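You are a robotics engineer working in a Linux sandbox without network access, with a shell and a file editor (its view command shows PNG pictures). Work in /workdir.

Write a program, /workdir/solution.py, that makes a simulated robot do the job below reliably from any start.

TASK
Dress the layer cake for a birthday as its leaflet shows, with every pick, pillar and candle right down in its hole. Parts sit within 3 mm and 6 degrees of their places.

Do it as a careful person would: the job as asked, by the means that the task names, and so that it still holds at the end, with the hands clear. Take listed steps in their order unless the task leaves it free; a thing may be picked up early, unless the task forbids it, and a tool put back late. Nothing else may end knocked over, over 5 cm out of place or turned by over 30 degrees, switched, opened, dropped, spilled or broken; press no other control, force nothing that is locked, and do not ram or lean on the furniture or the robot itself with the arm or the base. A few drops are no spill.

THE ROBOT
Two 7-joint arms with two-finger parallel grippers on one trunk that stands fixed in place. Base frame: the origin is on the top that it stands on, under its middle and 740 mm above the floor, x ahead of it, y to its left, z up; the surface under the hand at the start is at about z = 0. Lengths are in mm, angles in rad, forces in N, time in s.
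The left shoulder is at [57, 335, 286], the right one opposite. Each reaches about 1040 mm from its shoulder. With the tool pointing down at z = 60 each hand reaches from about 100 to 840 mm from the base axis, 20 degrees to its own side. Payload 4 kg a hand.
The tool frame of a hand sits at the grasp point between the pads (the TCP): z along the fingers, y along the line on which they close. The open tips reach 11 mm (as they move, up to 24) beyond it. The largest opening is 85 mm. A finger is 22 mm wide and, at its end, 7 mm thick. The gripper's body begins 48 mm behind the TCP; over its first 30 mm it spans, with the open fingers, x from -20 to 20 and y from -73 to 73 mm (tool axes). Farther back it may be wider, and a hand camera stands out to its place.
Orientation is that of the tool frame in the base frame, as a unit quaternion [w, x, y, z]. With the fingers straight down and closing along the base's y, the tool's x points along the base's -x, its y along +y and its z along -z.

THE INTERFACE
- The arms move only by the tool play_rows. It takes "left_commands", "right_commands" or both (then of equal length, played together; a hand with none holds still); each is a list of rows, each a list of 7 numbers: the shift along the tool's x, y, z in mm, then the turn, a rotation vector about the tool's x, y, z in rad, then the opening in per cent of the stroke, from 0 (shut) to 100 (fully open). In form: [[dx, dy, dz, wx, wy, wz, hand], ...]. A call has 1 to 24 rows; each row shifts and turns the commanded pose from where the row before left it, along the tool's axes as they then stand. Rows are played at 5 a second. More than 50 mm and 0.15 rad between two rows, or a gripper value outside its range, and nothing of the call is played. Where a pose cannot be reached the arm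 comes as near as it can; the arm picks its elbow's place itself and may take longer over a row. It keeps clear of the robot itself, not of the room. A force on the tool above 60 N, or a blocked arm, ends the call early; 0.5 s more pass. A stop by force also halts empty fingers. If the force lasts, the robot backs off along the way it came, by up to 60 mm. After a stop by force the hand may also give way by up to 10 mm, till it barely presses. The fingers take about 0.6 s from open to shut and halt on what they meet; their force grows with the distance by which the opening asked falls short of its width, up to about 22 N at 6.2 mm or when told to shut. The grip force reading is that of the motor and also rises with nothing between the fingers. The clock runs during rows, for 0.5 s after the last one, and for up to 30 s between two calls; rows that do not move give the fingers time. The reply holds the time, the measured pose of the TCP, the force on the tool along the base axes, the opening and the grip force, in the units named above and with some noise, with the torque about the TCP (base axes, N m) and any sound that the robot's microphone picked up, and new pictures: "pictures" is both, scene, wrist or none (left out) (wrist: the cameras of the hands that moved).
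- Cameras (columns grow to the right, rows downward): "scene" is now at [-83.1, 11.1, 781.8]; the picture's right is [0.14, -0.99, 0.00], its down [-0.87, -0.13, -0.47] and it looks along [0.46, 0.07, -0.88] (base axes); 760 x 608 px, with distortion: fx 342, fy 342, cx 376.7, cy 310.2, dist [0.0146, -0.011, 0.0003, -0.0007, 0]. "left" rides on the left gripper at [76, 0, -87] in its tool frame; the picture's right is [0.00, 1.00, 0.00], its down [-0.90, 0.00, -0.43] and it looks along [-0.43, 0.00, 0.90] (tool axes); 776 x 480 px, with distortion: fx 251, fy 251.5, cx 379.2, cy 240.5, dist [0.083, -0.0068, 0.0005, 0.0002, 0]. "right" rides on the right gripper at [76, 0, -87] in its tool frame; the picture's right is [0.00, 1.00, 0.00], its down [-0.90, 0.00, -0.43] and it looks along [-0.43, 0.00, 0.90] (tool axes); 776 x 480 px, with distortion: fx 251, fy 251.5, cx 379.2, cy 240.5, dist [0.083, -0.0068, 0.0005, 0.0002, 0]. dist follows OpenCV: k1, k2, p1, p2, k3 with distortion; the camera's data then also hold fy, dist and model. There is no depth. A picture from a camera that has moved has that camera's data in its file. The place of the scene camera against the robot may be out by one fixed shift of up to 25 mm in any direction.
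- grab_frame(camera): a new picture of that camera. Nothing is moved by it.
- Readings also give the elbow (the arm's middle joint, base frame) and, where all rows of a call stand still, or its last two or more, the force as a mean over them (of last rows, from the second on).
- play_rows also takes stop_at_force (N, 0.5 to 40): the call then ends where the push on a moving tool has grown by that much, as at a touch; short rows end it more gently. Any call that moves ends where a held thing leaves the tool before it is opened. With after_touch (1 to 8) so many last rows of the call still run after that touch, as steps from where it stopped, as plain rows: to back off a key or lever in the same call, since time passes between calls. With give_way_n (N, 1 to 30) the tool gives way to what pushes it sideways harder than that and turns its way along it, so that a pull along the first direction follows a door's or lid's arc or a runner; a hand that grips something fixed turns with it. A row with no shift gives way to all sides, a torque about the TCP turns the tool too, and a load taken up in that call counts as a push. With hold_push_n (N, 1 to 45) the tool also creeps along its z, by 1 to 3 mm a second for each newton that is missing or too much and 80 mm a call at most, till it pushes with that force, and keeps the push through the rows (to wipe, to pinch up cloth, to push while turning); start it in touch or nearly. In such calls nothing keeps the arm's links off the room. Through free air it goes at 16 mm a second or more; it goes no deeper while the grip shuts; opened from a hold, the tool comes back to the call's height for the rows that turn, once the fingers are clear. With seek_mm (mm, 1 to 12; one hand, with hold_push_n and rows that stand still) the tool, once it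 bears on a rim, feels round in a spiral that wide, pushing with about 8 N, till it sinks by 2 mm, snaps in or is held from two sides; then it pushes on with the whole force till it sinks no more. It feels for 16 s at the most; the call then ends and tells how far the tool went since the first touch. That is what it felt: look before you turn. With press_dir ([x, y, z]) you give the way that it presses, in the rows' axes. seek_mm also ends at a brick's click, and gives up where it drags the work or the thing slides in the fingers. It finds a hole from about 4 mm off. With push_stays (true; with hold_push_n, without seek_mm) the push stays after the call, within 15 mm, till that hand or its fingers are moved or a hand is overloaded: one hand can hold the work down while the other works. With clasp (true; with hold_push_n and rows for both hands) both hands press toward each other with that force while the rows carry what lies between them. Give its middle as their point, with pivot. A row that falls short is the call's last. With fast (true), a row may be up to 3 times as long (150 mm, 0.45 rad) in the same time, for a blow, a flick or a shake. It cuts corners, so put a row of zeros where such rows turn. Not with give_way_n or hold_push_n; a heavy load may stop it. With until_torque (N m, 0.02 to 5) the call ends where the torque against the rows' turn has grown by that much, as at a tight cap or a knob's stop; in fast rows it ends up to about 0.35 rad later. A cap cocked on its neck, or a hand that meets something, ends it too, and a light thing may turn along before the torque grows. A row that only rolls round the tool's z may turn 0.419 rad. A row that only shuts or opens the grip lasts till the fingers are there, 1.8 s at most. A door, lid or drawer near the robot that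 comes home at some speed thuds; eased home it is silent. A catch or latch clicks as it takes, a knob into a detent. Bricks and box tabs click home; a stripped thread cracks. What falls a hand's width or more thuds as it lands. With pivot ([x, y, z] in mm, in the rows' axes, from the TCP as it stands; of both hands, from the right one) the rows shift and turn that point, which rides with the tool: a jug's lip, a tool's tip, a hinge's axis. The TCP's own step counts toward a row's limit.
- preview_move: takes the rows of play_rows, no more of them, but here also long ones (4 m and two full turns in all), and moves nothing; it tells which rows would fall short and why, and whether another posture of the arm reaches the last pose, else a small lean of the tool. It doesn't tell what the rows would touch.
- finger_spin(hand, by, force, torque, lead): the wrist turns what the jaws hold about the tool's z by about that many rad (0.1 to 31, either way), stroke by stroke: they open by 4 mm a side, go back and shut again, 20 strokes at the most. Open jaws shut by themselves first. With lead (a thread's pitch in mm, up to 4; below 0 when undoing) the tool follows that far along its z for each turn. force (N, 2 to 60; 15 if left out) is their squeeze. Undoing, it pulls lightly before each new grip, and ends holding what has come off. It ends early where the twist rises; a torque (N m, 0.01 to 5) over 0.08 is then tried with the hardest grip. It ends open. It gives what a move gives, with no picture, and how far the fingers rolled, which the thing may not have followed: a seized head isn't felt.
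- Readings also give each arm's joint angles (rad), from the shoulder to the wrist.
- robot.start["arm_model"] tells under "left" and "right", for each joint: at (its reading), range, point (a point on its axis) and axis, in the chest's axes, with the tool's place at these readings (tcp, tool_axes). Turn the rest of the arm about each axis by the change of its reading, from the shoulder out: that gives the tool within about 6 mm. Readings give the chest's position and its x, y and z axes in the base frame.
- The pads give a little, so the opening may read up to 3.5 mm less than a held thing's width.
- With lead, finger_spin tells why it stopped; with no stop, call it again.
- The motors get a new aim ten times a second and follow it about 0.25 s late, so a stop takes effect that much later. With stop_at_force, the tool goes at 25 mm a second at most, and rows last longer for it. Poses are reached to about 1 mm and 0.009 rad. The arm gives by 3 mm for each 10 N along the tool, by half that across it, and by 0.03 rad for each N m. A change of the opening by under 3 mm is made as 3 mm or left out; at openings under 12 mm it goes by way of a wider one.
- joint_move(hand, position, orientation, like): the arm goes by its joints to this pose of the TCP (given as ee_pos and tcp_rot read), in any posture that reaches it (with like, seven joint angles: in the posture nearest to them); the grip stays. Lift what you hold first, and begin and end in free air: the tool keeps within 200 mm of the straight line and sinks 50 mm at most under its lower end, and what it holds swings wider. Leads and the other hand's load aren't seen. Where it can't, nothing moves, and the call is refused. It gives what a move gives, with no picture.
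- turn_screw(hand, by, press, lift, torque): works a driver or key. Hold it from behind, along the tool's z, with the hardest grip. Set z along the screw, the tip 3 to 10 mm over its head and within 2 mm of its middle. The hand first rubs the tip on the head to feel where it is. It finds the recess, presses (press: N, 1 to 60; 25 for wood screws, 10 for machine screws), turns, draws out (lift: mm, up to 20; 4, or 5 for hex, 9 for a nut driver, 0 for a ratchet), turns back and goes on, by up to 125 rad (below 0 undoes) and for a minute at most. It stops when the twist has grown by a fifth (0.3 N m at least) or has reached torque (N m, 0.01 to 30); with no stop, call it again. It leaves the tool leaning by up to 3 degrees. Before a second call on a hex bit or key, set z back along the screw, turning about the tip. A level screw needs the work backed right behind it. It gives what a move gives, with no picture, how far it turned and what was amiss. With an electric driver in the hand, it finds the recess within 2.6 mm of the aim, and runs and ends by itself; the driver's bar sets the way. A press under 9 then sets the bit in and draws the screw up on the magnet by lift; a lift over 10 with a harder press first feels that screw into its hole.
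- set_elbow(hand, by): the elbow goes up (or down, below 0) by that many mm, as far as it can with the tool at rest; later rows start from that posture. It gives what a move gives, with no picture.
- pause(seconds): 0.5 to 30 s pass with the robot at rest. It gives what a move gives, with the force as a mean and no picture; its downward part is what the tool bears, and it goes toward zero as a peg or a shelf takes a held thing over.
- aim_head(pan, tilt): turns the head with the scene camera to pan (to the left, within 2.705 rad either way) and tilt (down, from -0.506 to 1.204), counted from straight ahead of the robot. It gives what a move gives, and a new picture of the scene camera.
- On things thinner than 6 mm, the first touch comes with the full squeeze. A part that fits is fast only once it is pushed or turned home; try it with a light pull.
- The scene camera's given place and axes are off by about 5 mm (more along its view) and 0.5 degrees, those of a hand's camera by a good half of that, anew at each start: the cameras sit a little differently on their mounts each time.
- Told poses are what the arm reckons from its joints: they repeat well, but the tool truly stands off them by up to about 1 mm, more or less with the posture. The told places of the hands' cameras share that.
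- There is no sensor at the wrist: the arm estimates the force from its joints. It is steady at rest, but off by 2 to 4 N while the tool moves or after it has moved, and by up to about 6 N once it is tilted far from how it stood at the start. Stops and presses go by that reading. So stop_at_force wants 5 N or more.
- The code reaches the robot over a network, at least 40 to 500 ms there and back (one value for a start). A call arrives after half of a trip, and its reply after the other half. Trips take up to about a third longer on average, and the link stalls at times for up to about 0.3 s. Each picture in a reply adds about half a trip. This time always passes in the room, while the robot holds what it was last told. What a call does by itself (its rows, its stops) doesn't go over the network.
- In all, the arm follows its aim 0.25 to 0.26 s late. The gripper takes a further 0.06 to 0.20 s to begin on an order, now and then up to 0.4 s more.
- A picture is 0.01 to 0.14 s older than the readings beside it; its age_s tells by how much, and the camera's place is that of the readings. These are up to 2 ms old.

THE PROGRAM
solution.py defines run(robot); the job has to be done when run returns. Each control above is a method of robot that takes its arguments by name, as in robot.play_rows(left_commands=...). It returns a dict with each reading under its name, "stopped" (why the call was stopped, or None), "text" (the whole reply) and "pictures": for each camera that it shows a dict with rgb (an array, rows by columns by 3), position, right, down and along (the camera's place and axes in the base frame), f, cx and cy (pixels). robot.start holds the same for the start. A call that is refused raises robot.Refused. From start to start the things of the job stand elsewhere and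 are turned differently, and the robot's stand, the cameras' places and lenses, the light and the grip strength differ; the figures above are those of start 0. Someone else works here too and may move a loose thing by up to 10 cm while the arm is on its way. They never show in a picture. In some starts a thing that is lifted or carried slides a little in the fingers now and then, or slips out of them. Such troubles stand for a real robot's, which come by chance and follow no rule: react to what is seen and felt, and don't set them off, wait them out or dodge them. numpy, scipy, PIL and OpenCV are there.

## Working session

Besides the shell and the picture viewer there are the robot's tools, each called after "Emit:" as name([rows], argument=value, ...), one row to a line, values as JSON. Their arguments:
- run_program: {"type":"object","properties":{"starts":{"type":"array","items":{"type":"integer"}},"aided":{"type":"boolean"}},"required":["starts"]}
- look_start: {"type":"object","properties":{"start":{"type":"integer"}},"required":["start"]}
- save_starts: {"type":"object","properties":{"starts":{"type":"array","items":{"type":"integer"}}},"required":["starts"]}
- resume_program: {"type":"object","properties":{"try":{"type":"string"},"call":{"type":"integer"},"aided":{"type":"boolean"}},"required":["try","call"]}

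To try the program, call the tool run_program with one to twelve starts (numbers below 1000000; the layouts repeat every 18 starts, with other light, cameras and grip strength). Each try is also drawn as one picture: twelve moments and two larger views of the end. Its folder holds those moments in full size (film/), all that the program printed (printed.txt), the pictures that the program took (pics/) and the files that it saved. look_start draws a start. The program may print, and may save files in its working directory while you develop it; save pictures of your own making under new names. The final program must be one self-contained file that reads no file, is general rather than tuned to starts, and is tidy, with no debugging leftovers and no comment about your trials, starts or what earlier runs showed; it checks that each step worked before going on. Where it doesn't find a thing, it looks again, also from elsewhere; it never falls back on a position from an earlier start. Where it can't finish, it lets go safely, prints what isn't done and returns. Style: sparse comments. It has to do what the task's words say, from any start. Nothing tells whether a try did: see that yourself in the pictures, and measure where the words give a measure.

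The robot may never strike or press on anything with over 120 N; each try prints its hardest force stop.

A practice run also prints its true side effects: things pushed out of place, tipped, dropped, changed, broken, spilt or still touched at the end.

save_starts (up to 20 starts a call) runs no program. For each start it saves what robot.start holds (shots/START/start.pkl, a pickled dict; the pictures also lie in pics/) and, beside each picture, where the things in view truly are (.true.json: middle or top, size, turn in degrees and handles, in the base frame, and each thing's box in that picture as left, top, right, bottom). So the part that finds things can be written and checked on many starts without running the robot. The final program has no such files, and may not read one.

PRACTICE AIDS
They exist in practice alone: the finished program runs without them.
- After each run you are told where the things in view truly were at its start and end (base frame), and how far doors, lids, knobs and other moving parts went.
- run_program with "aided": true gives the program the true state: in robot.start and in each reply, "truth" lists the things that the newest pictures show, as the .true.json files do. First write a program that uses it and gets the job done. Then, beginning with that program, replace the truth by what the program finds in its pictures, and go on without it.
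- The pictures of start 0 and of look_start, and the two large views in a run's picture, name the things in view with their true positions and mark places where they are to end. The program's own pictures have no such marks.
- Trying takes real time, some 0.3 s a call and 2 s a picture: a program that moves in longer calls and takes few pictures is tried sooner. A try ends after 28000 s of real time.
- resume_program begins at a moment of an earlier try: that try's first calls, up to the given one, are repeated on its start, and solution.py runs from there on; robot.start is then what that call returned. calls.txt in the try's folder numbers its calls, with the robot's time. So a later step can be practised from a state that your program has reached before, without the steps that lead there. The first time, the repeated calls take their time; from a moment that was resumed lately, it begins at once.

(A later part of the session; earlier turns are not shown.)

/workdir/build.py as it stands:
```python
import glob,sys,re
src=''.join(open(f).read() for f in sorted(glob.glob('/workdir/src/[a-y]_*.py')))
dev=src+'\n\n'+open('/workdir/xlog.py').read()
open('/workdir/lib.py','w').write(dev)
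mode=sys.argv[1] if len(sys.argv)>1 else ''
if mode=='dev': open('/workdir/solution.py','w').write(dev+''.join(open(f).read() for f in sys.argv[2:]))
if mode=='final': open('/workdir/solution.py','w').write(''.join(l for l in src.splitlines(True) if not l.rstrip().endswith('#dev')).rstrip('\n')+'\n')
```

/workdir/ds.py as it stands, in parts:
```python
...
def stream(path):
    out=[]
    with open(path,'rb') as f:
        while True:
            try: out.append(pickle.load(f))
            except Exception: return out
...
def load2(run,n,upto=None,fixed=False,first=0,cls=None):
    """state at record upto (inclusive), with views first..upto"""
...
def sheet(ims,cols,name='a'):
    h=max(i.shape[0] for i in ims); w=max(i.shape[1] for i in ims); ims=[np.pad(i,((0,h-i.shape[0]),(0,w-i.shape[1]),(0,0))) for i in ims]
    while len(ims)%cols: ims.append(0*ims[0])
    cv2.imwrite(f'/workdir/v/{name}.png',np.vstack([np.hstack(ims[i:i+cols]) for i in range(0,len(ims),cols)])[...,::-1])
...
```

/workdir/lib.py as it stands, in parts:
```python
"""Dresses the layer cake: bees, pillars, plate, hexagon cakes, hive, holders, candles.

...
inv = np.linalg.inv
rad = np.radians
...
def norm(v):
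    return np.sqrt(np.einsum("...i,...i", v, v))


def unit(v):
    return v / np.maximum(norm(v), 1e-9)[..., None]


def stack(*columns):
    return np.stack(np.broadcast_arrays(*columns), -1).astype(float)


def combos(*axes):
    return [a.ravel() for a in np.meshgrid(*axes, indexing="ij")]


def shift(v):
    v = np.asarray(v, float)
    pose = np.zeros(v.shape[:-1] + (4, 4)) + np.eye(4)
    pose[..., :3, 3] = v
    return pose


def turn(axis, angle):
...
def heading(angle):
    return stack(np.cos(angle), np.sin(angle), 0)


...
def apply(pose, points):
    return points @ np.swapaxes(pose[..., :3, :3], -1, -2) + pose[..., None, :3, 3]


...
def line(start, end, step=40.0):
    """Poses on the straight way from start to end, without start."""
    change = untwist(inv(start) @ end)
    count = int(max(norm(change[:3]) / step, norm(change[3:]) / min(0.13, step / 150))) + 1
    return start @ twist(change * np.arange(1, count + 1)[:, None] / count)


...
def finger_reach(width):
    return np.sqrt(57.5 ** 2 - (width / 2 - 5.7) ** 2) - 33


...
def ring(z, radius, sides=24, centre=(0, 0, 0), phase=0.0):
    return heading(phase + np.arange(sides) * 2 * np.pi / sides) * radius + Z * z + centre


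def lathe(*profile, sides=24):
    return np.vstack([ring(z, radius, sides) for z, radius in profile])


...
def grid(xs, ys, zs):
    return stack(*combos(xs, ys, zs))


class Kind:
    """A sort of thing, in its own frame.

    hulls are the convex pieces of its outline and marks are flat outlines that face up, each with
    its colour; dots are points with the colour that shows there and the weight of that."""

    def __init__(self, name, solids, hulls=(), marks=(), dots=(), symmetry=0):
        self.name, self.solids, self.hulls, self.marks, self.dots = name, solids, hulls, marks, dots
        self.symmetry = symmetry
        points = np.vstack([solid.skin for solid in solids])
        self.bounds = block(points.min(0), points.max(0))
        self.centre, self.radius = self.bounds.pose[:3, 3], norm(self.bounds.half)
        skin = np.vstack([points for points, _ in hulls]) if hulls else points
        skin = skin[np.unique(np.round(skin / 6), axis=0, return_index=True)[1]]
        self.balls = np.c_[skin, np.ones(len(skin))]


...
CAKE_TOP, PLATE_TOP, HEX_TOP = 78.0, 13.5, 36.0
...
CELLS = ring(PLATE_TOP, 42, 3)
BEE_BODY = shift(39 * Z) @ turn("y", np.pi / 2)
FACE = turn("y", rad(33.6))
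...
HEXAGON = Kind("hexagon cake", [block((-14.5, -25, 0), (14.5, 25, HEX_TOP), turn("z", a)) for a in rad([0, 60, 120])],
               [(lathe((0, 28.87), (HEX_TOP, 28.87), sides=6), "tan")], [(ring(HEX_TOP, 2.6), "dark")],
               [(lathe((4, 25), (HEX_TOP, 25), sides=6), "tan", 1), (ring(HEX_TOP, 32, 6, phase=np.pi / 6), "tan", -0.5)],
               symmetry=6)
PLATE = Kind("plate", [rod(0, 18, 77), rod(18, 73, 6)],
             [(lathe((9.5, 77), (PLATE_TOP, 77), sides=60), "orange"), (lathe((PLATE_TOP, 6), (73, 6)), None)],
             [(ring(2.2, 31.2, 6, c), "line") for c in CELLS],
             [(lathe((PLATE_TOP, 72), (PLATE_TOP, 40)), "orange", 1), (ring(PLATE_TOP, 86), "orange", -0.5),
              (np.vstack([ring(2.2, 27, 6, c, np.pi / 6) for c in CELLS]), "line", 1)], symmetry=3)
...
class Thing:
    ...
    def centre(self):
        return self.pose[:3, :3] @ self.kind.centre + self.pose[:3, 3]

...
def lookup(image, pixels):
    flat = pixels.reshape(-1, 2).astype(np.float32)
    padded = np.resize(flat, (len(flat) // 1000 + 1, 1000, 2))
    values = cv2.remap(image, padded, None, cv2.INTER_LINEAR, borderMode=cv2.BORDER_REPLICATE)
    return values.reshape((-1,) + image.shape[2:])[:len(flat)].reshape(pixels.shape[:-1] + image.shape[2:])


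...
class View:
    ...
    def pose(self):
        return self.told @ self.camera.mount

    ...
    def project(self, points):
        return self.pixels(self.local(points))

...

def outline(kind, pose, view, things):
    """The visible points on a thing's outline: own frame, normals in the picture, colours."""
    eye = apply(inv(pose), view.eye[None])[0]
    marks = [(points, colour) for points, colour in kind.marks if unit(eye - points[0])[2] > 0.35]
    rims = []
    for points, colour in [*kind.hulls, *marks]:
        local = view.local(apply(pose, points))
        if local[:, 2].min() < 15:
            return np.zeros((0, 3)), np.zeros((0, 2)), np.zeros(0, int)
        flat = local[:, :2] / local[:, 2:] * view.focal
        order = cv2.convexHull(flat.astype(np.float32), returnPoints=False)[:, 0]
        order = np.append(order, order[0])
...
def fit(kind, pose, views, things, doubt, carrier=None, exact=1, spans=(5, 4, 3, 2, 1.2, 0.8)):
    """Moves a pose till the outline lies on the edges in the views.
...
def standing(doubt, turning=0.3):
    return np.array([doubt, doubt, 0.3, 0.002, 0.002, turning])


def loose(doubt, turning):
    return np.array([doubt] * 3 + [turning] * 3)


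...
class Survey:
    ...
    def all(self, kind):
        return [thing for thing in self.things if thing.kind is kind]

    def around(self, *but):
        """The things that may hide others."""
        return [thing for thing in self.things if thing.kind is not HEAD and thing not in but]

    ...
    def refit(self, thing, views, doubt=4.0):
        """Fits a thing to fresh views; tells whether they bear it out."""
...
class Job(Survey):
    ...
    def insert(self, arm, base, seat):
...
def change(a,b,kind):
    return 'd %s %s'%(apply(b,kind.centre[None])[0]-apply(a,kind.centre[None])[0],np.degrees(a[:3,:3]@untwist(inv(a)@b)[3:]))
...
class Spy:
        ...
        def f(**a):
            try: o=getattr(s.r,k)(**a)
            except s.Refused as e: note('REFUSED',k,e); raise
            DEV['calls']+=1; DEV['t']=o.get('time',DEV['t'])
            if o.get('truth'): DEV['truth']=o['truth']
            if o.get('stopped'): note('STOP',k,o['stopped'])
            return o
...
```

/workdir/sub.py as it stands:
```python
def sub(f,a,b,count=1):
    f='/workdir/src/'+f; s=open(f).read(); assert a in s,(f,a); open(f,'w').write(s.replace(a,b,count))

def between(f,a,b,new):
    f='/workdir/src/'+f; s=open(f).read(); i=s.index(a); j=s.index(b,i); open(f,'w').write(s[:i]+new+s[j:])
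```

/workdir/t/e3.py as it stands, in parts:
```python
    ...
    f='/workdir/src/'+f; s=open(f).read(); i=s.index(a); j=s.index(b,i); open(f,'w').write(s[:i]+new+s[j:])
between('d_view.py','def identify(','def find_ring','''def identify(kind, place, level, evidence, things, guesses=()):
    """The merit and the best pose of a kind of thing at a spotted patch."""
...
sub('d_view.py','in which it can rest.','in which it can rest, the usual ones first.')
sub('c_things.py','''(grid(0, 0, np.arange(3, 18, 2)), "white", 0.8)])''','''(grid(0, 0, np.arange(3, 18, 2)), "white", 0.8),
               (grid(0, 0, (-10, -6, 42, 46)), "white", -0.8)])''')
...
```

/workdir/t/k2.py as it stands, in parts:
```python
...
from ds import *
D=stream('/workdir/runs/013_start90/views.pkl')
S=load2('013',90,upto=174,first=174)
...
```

```bash
cd /workdir; for n in 0 3 10 1; do echo "#### $n"; cut -c14-260 runs/015_start$n/log.txt | sed 's/, /,/g' | if [ $n = 0 -o $n = 3 ]; then cat; else grep -v "plain\|corr\|later"; fi; done
```

```text
#### 0
ask 45 [335.0,60.0,39.0]
closed 45.1 2.1
up 44.8 1.7 at [ 261.4 -119.4  168. ] yaw -12 tilt 0 TRUE [-0.4 -0.6 -0. ] yaw -102.0 tilt 0
STOP play_rows stopped in row 1 (left hand): the held thing left the tool; the commanded pose is now the measured one
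press [-1.8 -0.6 -0.9 -0.8 -0.8 -1.1  0.4  2.9  3.1  3.2  1.8  0.7]
STOP play_rows stopped in row 2 (left hand): the held thing left the tool; the commanded pose is now the measured one
closed 45.1 1.7
up 45.1 2.1 at [145.5 -92.  167.3] yaw -24 tilt 0 TRUE [ 0.5 -0.  -0.3] yaw -114.0 tilt 0
press [-1.  -0.8 -1.3 -0.7 -0.8 -0.4  1.6  2.3  3.   3.1  2.3  3.1]
left plain [[0.1,0.3,-0.1],[0.0,0.4,-0.2],[-0.2,0.4,-0.3],[0.0,0.3,-0.3],[0.1,0.2,-0.4],[0.0,0.2,0.5],[0.0,0.2,0.3]]
  later [0.1,0.2,0.3] [ 0.1 -0.1  0.2]
left corr  [[0.0,0.0,-0.1],[0.0,0.2,0.3],[0.1,0.0,0.2],[0.1,0.1,-0.2],[0.1,-0.1,-0.5],[0.1,0.0,0.4],[0.0,0.0,0.0],[0.0,0.0,0.1],[0.1,0.1,-0.4]] [-0.3 -0.1 -0.1]
left plain [[-0.4,-0.1,-0.5],[-0.2,-0.2,0.7],[-0.2,-0.2,0.2],[-0.4,-0.2,0.0],[-0.4,-0.3,-0.2],[-0.5,-0.3,0.6],[-0.5,-0.3,0.3]]
  later [-0.5,-0.3,0.4] [0.2 0.  0.2]
left corr  [[-0.8,0.4,-0.4],[0.6,-0.3,-0.1],[-0.4,-0.3,0.2],[0.0,-0.1,0.1],[-0.1,-0.2,-0.2],[-0.1,-0.2,0.7],[0.3,0.5,0.1],[0.3,-0.4,-0.5],[0.1,0.1,0.1]] [0.1 0.4 0.1]
right plain [[-0.2,-0.9,0.6],[-0.1,-0.9,-0.1],[-0.1,-0.9,-0.2],[-0.2,-0.9,0.5],[-0.1,-0.8,0.2],[-0.2,-0.8,-0.1],[-0.1,-1.0,-0.2]]
  later [0.0,-0.9,-0.3] [ 0.  -0.1  0.2]
right corr  [[-0.3,-0.9,-0.3],[-0.8,-0.2,0.4],[0.6,-0.2,-0.4],[-0.4,-0.2,0.4],[0.0,0.1,-0.2],[0.2,0.2,0.1],[0.2,0.1,0.8],[-0.1,0.5,-0.7],[0.3,-0.7,0.1]] [ 0.4  0.4 -0.1]
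right plain [[-0.9,-0.4,-0.4],[-0.8,-0.5,-0.1],[-0.8,-0.4,0.6],[-0.8,-0.6,0.2],[-0.8,-0.5,-0.1],[-0.7,-0.6,-0.1],[-0.7,-0.6,0.7]]
  later [-0.7,-0.6,0.7] [-0.1 -0.1  0.1]
right corr  [[-1.1,-0.2,-0.5],[0.2,-0.4,0.4],[0.0,-0.4,0.0],[-0.5,0.8,-0.1],[0.9,-0.3,0.4],[-0.2,-0.4,0.3],[0.1,0.0,-0.4],[0.1,0.0,0.4],[-0.1,0.0,-0.5]] [ 0.3  0.6 -0.4]
#### 3
ask 43 [321.0,-16.0,39.0]
STOP play_rows stopped in row 2 (left hand): the held thing left the tool; the commanded pose is now the measured one
closed 43.7 1.2
up 43.7 0.7 at [ 247.6 -205.7  167.8] yaw 14 tilt 0 TRUE [ 0.4 -0.3  0.2] yaw -76.0 tilt 0
press [ 0.3 -0.2 -0.9 -1.1 -0.8  0.1  3.6  4.6  2.6  2.2  2.3  2.3]
closed 43.3 3.8
up 43.3 2.9 at [ 251.9 -290.   166.9] yaw 21 tilt 0 TRUE [ 0.1 -0.   0.1] yaw -69.0 tilt 0
press [ 0.4  0.2 -1.7 -1.2 -1.2 -0.7 -0.3  2.2  1.4  3.6  4.9  7.5]
left plain [[-1.0,-0.1,-2.8],[-1.2,0.0,-2.6],[-1.1,0.0,-2.9],[-0.2,-0.2,0.1],[-0.3,-0.2,0.9],[-0.2,-0.3,0.4],[-0.3,-0.2,0.2]]
  later [-0.2,-0.2,0.3] [ 0.   0.  -0.2]
left corr  [[-0.1,-0.6,0.1],[0.0,0.5,0.1],[-0.1,-0.5,0.1],[-0.1,0.4,-0.1],[-0.1,0.4,0.8],[0.0,-0.2,0.0],[0.0,0.1,-0.4],[-0.1,-0.2,-0.3],[0.1,-0.3,0.0]] [ 0.4  0.1 -0.2]
left plain [[-0.4,0.4,-0.1],[-0.3,0.3,-0.3],[-0.3,0.2,-0.7],[-0.4,0.2,0.1],[-0.4,0.2,0.1],[-0.3,0.5,-0.2],[-0.3,0.3,-0.6]]
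  later [-0.4,0.3,-0.6] [-0.1  0.3 -0.1]
left corr  [[-0.4,0.5,0.1],[-0.2,0.4,-0.1],[-0.3,-0.5,0.0],[-0.2,-0.1,-0.1],[0.8,-0.2,-0.2],[-0.3,-0.2,0.5],[-0.1,0.6,0.0],[0.0,-0.5,-0.3],[0.0,0.5,-0.4]] [0.5 0.  0.1]
right plain [[-1.1,-0.7,0.2],[-1.2,-0.9,-0.2],[-1.2,-0.8,0.7],[-1.0,-1.0,0.5],[-1.3,-0.8,0.2],[-1.2,-0.8,-0.3],[-1.1,-0.7,0.2]]
  later [-0.9,-0.8,-0.5] [0.1 0.1 0.1]
right corr  [[-0.8,-0.7,-0.2],[0.1,0.4,-0.4],[0.2,0.4,0.5],[0.2,-0.7,0.3],[-0.7,0.7,-0.2],[0.7,-0.2,-0.4],[-0.5,0.0,0.3],[-0.4,-0.1,0.2],[0.7,-0.3,-0.3]] [ 0.8  0.1 -0.1]
right plain [[0.1,-1.1,-0.5],[0.0,0.0,-0.3],[0.3,-0.2,-0.5],[0.2,-0.2,0.3],[0.2,-0.2,-0.1],[-0.1,0.0,-0.5],[0.0,-0.2,-0.6]]
  later [0.0,-0.3,-0.5] [ 0.3 -0.1 -0.2]
right corr  [[-0.3,-0.1,-0.5],[-0.2,0.1,-0.4],[-0.3,0.1,0.3],[0.8,-0.2,0.0],[-0.2,0.0,-0.1],[-0.2,0.0,0.7],[-0.3,-1.1,-0.2],[0.2,0.1,0.0],[0.0,0.0,-0.3]] [0.3 0.8 0.1]
#### 10
ask 41 [287.0,15.0,39.0]
closed 43.2 4.4
up 42.8 3.6 at [  74.5 -138.1  167.1] yaw -82 tilt 0 TRUE [-0.5  0.1 -0.1] yaw -172.0 tilt 0
press [-2.1 -1.4 -2.2 -2.2 -2.1 -1.1  1.   3.4  4.8  4.4  3.8  3.4]
closed 42.8 4.3
up 42.4 4.5 at [ 204.7 -232.9  167.5] yaw 25 tilt 0 TRUE [-0.7 -0.1 -0.5] yaw -65.0 tilt 0
press [-0.4 -0.4 -1.4 -0.6 -0.2  1.7  3.9  5.6  5.7  9.7  6.6  6. ]
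#### 1
ask 38 [343.0,59.0,39.0]
closed 40.4 6.3
up 40.0 6.0 at [ 236.7 -146.6  166. ] yaw -9 tilt 0 TRUE [ 0.3 -0.4 -0. ] yaw -99.0 tilt 0
press [-1.8 -1.  -0.4  1.7  3.2  5.   6.9  7.   7.4  9.1  7.5  7. ]
closed 40.4 7.4
up 40.4 7.3 at [ 341.4 -331.1  166.4] yaw -81 tilt 0 TRUE [ 1.6 -0.9 -0.4] yaw -171.0 tilt 0
press [-0.1 -0.2 -0.3 -0.3 -0.2  1.6  4.5  5.3  8.8  7.8  8.8  7.8]
```

```bash
cd /workdir; grep -h "seated" runs/014*/log.txt | cut -c14-170; cat > t/k4.py <<'E'
import sys; sys.path.insert(0,'/workdir')
from ds import *
import matplotlib
E
cat > t/k4.py <<'E'
import sys; sys.path.insert(0,'/workdir')
from ds import *
ims=[]
for run,n,i in(('013',90,97),('013',90,94),('014',10,43),('014',0,29),('014',3,28),('014',0,36)):
    S=load2(run,n,upto=i,first=i); v=S.views[0]; held=[a.held for a in S.arms if a.held]
    if not held: continue
    t=held[0]; p,m,c=fit(HEXAGON,t.pose,[v],[],loose(1,0.01))
    eye=apply(inv(p),v.eye[None])[0]; a=rad(30+60*np.arange(6)); k=np.argmax(heading(a)@eye); nrm=heading(a[k]); tan=np.cross(Z,nrm)
    zs=np.arange(42,-6,-.125); us=np.arange(-14,14,.125)
    P=25*nrm+us[None,:,None]*tan+zs[:,None,None]*Z
    im=lookup(v.raw,v.project(apply(p,P.reshape(-1,3))).reshape(P.shape[:2]+(2,))).copy()
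    prof=im[:,60:-60,2].mean(1); g=np.gradient(ndimage.gaussian_filter1d(prof,3)); pk=[(round(zs[j],1),round(g[j],1)) for j in range(1,len(g)-1) if abs(g[j])>1.2 and abs(g[j])>=abs(g[j-1]) and abs(g[j])>abs(g[j+1])]
    print(run,n,i,v.camera.name,round(m,2),np.array(pk).T.tolist())
    for z in range(0,37,6): cv2.line(im,(0,int((42-z)*8)),(12,int((42-z)*8)),(255,0,0),1)
    ims.append(im)
sheet(ims,6)
E
python t/k4.py
```

```text
  seated [-0.3  1.   0.8] [1.4 0.9 0.3] at [144.  -97.6  33.1] yaw 37 tilt 2 TRUE [2.  0.6 1.9] yaw 118.0 tilt 0
  seated [-0.7  1.1  1.1] [ 3.1  1.2 -2. ] at [  75.3 -140.6   33.6] yaw -113 tilt 3 TRUE [-1.3  0.6  1.4] yaw -32.0 tilt 0
  seated [ 0.  -0.2  1.1] [ 0.7 -0.6 -0.1] at [ 203.9 -231.6   33.3] yaw -169 tilt 1 TRUE [0.1 0.6 1.7] yaw -84.0 tilt 0
  seated [0.7 0.  0.8] [3.8 1.8 0.6] at [  74.1 -142.5   68.5] yaw -38 tilt 1 TRUE [0.9 1.5 0.5] yaw -149.0 tilt 0
  seated [-0.6 -0.   1.1] [-0.3  1.2 -0.7] at [ 246.9 -208.4   34.3] yaw -32 tilt 1 TRUE [1.1 1.4 0.7] yaw 19.0 tilt 0
  seated [ 0.3 -1.   0.8] [-1.7  0.5 -1. ] at [ 251.  -291.1   34. ] yaw 81 tilt 2 TRUE [0.  1.1 1. ] yaw 63.0 tilt 0
  seated [-0.1  0.3  0.6] [ 0.4  1.2 -0. ] at [ 247.1 -207.1   69.2] yaw -33 tilt 1 TRUE [-0.1  1.1 -0.2] yaw -104.0 tilt 0
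  seated [0.2 0.2 1.1] [-1.1  2.1  0.9] at [ 251.2 -290.1   69.3] yaw -38 tilt 1 TRUE [-0.2  1.1 -0.3] yaw -95.0 tilt 1
013 90 97 right 0.69 [[36.0, 32.4, 28.1, 23.1, 18.9, 14.0, 7.5, 4.1, 0.0], [3.9, -4.8, 9.5, -7.9, 6.8, -7.9, 8.5, -4.5, -4.4]]
013 90 94 right 0.68 [[35.8, 32.2, 28.0, 23.0, 18.9, 13.9, 7.6, 4.1, 0.1], [3.6, -4.9, 9.5, -7.8, 6.7, -8.0, 8.8, -4.4, -4.8]]
014 3 28 left 0.68 [[32.5, 28.2, 23.5, 18.9, 13.8, 7.9, 4.2, 0.1], [-1.6, 4.3, -3.0, 3.6, -3.4, 2.3, -2.4, 4.4]]
```

View /workdir/v/a.png

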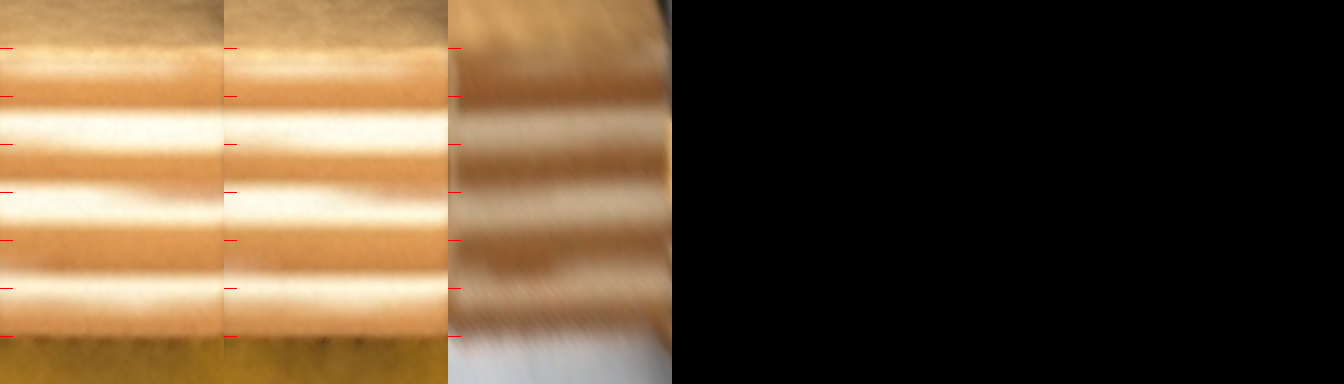

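```bash
cd /workdir; cp -r src src_c5; python - <<'E'
from sub import *
sub('c_things.py','''    hulls are the convex pieces of its outline and marks are flat outlines that face up, each with
    its colour;''','''    hulls are the convex pieces of its outline and marks are flat, anticlockwise outlines on it, each
    with its colour;''')
sub('c_things.py','''[(lathe((0, 28.87), (HEX_TOP, 28.87), sides=6), "tan")], [(ring(HEX_TOP, 2.6), "dark")],''',
'''[(lathe((0, 28.87), (HEX_TOP, 28.87), sides=6), "tan")],
               [(ring(HEX_TOP, 2.6), "dark")] + [(apply(side, grid(25, (-14, 14), layer)[[0, 2, 3, 1]]), "white")
                                                 for side in turn("z", rad(np.arange(30, 360, 60))) for layer in CREAM],''')
sub('c_things.py','BEE_BODY = shift','CREAM = [(4.1, 7.7), (13.9, 18.9), (23.2, 28.1)]\nBEE_BODY = shift')
sub('d_view.py','''    marks = [(points, colour) for points, colour in kind.marks if unit(eye - points[0])[2] > 0.35]''',
'''    marks = [(points, colour) for points, colour in kind.marks if unit(eye - points[0]) @ facing(*points[:3]) > 0.35]''')
sub('d_view.py','''def outline(kind''','''def facing(a, b, c):
    return unit(np.cross(b - a, c - a))


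def outline(kind''')
sub('d_view.py','np.array([doubt, doubt, 0.3, 0.002, 0.002, turning])','np.array([doubt, doubt, 0.05, 0.001, 0.001, turning])')
E
python build.py; cat > t/k5.py <<'E'
import sys,time; sys.path.insert(0,'/workdir')
from ds import *
import lib
def tr(st,c):
    t=min([t for t in st['truth'] if t['name']=='hexagon cake'],key=lambda t:norm(c-t['centre'])); return np.array(t['centre']),t['tilt']
def grip(S,arm,views,doubt):
    kind,things=arm.held.kind,S.around(arm.held); pads=shift((finger_reach(arm.width)-6)*Z)
    across,along,tilt=combos((0,-5,5),(0,5,-5,10),(0,-.2,.2))
    fits=[fit(kind,s@arm.grip,views,things,doubt,arm,len(views)) for s in pads@shift(stack(across,0,along))@turn('y',tilt)@inv(pads)]
    return fits
for run,n,idx in(('013',90,(91,92,94,97,109,111,114,116,124,127,130,133,135)),):
  for i in idx:
    S=load2(run,n,upto=i+1,first=i); S1=load2(run,n,upto=i,first=i)
    two=S.D[i]['t']==S.D[i+1]['t'] and S.views[1].camera.name!='scene'
    if not two: S=S1
    arm=[a for a in S.arms if a.held]
    if not arm or S.views[0].camera.name=='scene': continue
    arm=arm[0]; t0=time.time(); fits=grip(S,arm,S.views,np.array([2,.5,2,.03,.08,.06])); g,m,c=max(fits,key=lambda f:f[1])
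    p=arm.pose@g; ctr=apply(p,HEXAGON.centre[None])[0]; T=tr(S.D[-1],ctr)
    print(i,len(S.views),'first %.2f best %.2f n %d'%(fits[0][1],m,c),change(arm.grip,g,HEXAGON),'err',T[0]-ctr,'tilt %.1f'%np.degrees(np.arccos(p[2,2])),T[1],np.sort([f[1] for f in fits if norm(f[0][:3,3]-g[:3,3])>3])[-1:].round(2),'%.1fs'%(time.time()-t0))
E
python t/k5.py
```

```text
91 1 first 0.67 best 0.67 n 214 d [-1.78  0.1   3.64] [ 1.16 -1.17  0.88] err [ 0.98 -2.18  3.2 ] tilt 1.6 0 [0.64] 1.3s
92 1 first 0.65 best 0.66 n 214 d [-1.54  0.09  3.42] [ 0.85 -0.97  1.09] err [ 0.86 -1.88  2.29] tilt 1.3 0 [0.62] 1.4s
94 1 first 0.70 best 0.70 n 257 d [-1.27  1.29  1.73] [ 0.36  0.67 -0.31] err [ 1.91 -1.76  1.49] tilt 0.6 0 [0.62] 1.7s
97 1 first 0.70 best 0.70 n 259 d [-0.79  0.56  0.42] [-0.24  0.66 -0.3 ] err [ 2.43 -1.52  1.21] tilt 0.6 0 [0.59] 1.7s
109 1 first 0.36 best 0.78 n 158 d [-0.48 -0.59  9.26] [ 0.3  -0.43 -0.15] err [1.45 0.73 2.55] tilt 0.8 0 [0.67] 1.4s
111 1 first 0.44 best 0.68 n 282 d [ 1.55  1.45 11.97] [ 1.11  0.33 -0.69] err [-1.83  0.28  2.06] tilt 1.3 0 [0.45] 1.8s
114 1 first 0.36 best 0.63 n 282 d [0.73 1.17 9.95] [-0.09  3.85 -3.38] err [-0.6   1.02  0.8 ] tilt 3.9 3 [0.47] 1.8s
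116 2 first 0.52 best 0.64 n 438 d [-0.08  0.43 -3.82] [ 1.23  4.18 -2.19] err [0.91 0.37 1.32] tilt 4.3 5 [0.53] 2.9s
124 1 first 0.43 best 0.73 n 118 d [ 0.63  0.39 12.15] [-0.25 -1.37  0.2 ] err [-0.55  0.21  2.04] tilt 1.5 2 [0.56] 1.4s
127 1 first 0.48 best 0.64 n 279 d [ 2.97  1.05 12.68] [ 0.36 -0.11 -0.62] err [ 0.96 -0.81  0.68] tilt 0.4 2 [0.48] 1.8s
130 1 first 0.33 best 0.35 n 288 d [-3.47  0.13  6.08] [ 1.24 -2.65  2.27] err [  0.52  -0.49 -18.4 ] tilt 2.8 0 [0.35] 1.8s
133 1 first 0.21 best 0.34 n 328 d [-4.11  0.04  9.74] [-2.58  2.46 -0.9 ] err [  0.48  -0.22 -14.35] tilt 3.7 0 [0.33] 2.0s
135 2 first 0.61 best 0.63 n 271 d [-0.68 -0.08 -4.31] [0.11 1.19 0.82] err [ 0.28 -1.3   0.27] tilt 1.6 0 [0.5] 2.9s
```

```bash
cd /workdir; cat > t/k5.py <<'E'
import sys,time; sys.path.insert(0,'/workdir')
from ds import *
import lib
D=stream('/workdir/runs/013_start90/views.pkl')
print([(i,D[i]['view']['camera'][0],round(D[i]['t'])) for i in range(90,104)])
def tr(st,c):
    t=min([t for t in st['truth'] if t['name']=='hexagon cake'],key=lambda t:norm(c-t['centre'])); return np.array(t['centre']),t['tilt']
def grip(S,arm,views,doubt):
    kind,things=arm.held.kind,S.around(arm.held); pads=shift((finger_reach(arm.width)-6)*Z)
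    across,along,tilt=combos((0,-5,5),(0,5,-5,10),(0,-.2,.2))
    return [fit(kind,s@arm.grip,views,things,doubt,arm,len(views)) for s in pads@shift(stack(across,0,along))@turn('y',tilt)@inv(pads)]
for i in range(90,138):
    if D[i]['t']!=D[i+1]['t'] or 'scene' in(D[i]['view']['camera'],D[i+1]['view']['camera']): continue
    S=load2('013',90,upto=i+1,first=i); arm=[a for a in S.arms if a.held]
    if not arm: continue
    arm=arm[0]; own,side=S.views; base=S.all(PLATE)[0]; p0=base.pose
    S.refit(base,[own],1.0); seen=fit(base.kind,base.pose,[side],S.around(base),loose(1.5,0.001),spans=(3,2,1.2,.8))[0]; side.told=shift(base.pose[:3,3]-seen[:3,3])@side.told
    fits=grip(S,arm,S.views,np.array([2,.5,2,.03,.08,.06])); g,m,c=max(fits,key=lambda f:f[1])
    p=arm.pose@g; ctr=apply(p,HEXAGON.centre[None])[0]; T=tr(S.D[-1],ctr)
    print(i,'first %.2f best %.2f n %d'%(fits[0][1],m,c),change(arm.grip,g,HEXAGON),'err',T[0]-ctr,'tilt %.1f'%np.degrees(np.arccos(p[2,2])),T[1],np.sort([f[1] for f in fits if norm(f[0][:3,3]-g[:3,3])>3])[-1:].round(2),'plate',base.pose[:3,3],[t['centre'] for t in S.D[-1]['truth'] if 'plate' in t['name']])
E
python t/k5.py | grep -v refit
```

```text
[(90, 'l', 524), (91, 'l', 529), (92, 'l', 530), (93, 'l', 537), (94, 'r', 537), (95, 'l', 538), (96, 'l', 540), (97, 'r', 540), (98, 'l', 541), (99, 'l', 558), (100, 'r', 558), (101, 'l', 562), (102, 'r', 562), (103, 's', 562)]
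93 first 0.63 best 0.64 n 510 d [0.25 0.63 1.39] [0.8  0.9  0.59] err [ 0.58 -0.77  1.15] tilt 1.0 0 [0.54] plate [334.78  59.15 119.55] [[335.0, 59.0, 157.0]]
96 first 0.64 best 0.64 n 480 d [ 0.32 -0.39  0.08] [0.3  0.67 0.77] err [ 1.06 -1.01  0.89] tilt 0.5 0 [0.51] plate [334.71  59.59 119.62] [[335.0, 59.0, 157.0]]
99 first 0.34 best 0.78 n 637 d [-0.92 -0.11 -5.22] [0.48 5.9  1.12] err [ 1.75 -1.57  1.75] tilt 5.8 6 [0.55] plate [334.73  59.46 119.79] [[335.0, 59.0, 157.0]]
110 first 0.40 best 0.62 n 484 d [ 1.73  0.56 10.75] [ 1.77  1.13 -0.79] err [-1.15 -0.31  0.85] tilt 2.1 0 [0.47] plate [334.73  58.88 119.29] [[335.0, 59.0, 157.0]]
113 first 0.30 best 0.55 n 437 d [1.2  1.02 9.93] [ 1.43  2.41 -3.08] err [-0.67  0.54  0.76] tilt 2.9 3 [0.48] plate [334.32  59.15 119.56] [[335.0, 59.0, 157.0]]
116 first 0.47 best 0.61 n 447 d [ 0.22  0.47 -4.59] [ 1.53  3.77 -2.  ] err [0.79 0.17 0.53] tilt 4.0 5 [0.58] plate [334.97  59.25 119.63] [[335.0, 59.0, 157.0]]
126 first 0.38 best 0.62 n 392 d [ 2.99  0.73 11.73] [ 1.12 -0.78 -0.31] err [ 0.99 -0.49 -0.28] tilt 1.4 2 [0.43] plate [335.17  59.31 119.42] [[335.0, 59.0, 157.0]]
129 first 0.21 best 0.37 n 384 d [-2.33  1.09  6.29] [ 2.1  -1.51  1.3 ] err [  1.63  -1.5  -18.43] tilt 2.6 0 [0.37] plate [335.11  59.96 119.86] [[335.0, 59.0, 157.0]]
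132 first 0.27 best 0.35 n 434 d [-4.72 -0.67 10.43] [-2.83  5.66 -0.93] err [  0.01   0.44 -13.52] tilt 6.4 0 [0.35] plate [334.83  59.4  119.78] [[335.0, 59.0, 157.0]]
135 first 0.47 best 0.62 n 268 d [ 0.36 -0.08 -5.24] [1.31 1.52 0.67] err [ 1.12 -1.21 -0.85] tilt 2.3 0 [0.53] plate [335.12  59.04 120.12] [[335.0, 59.0, 157.0]]
```

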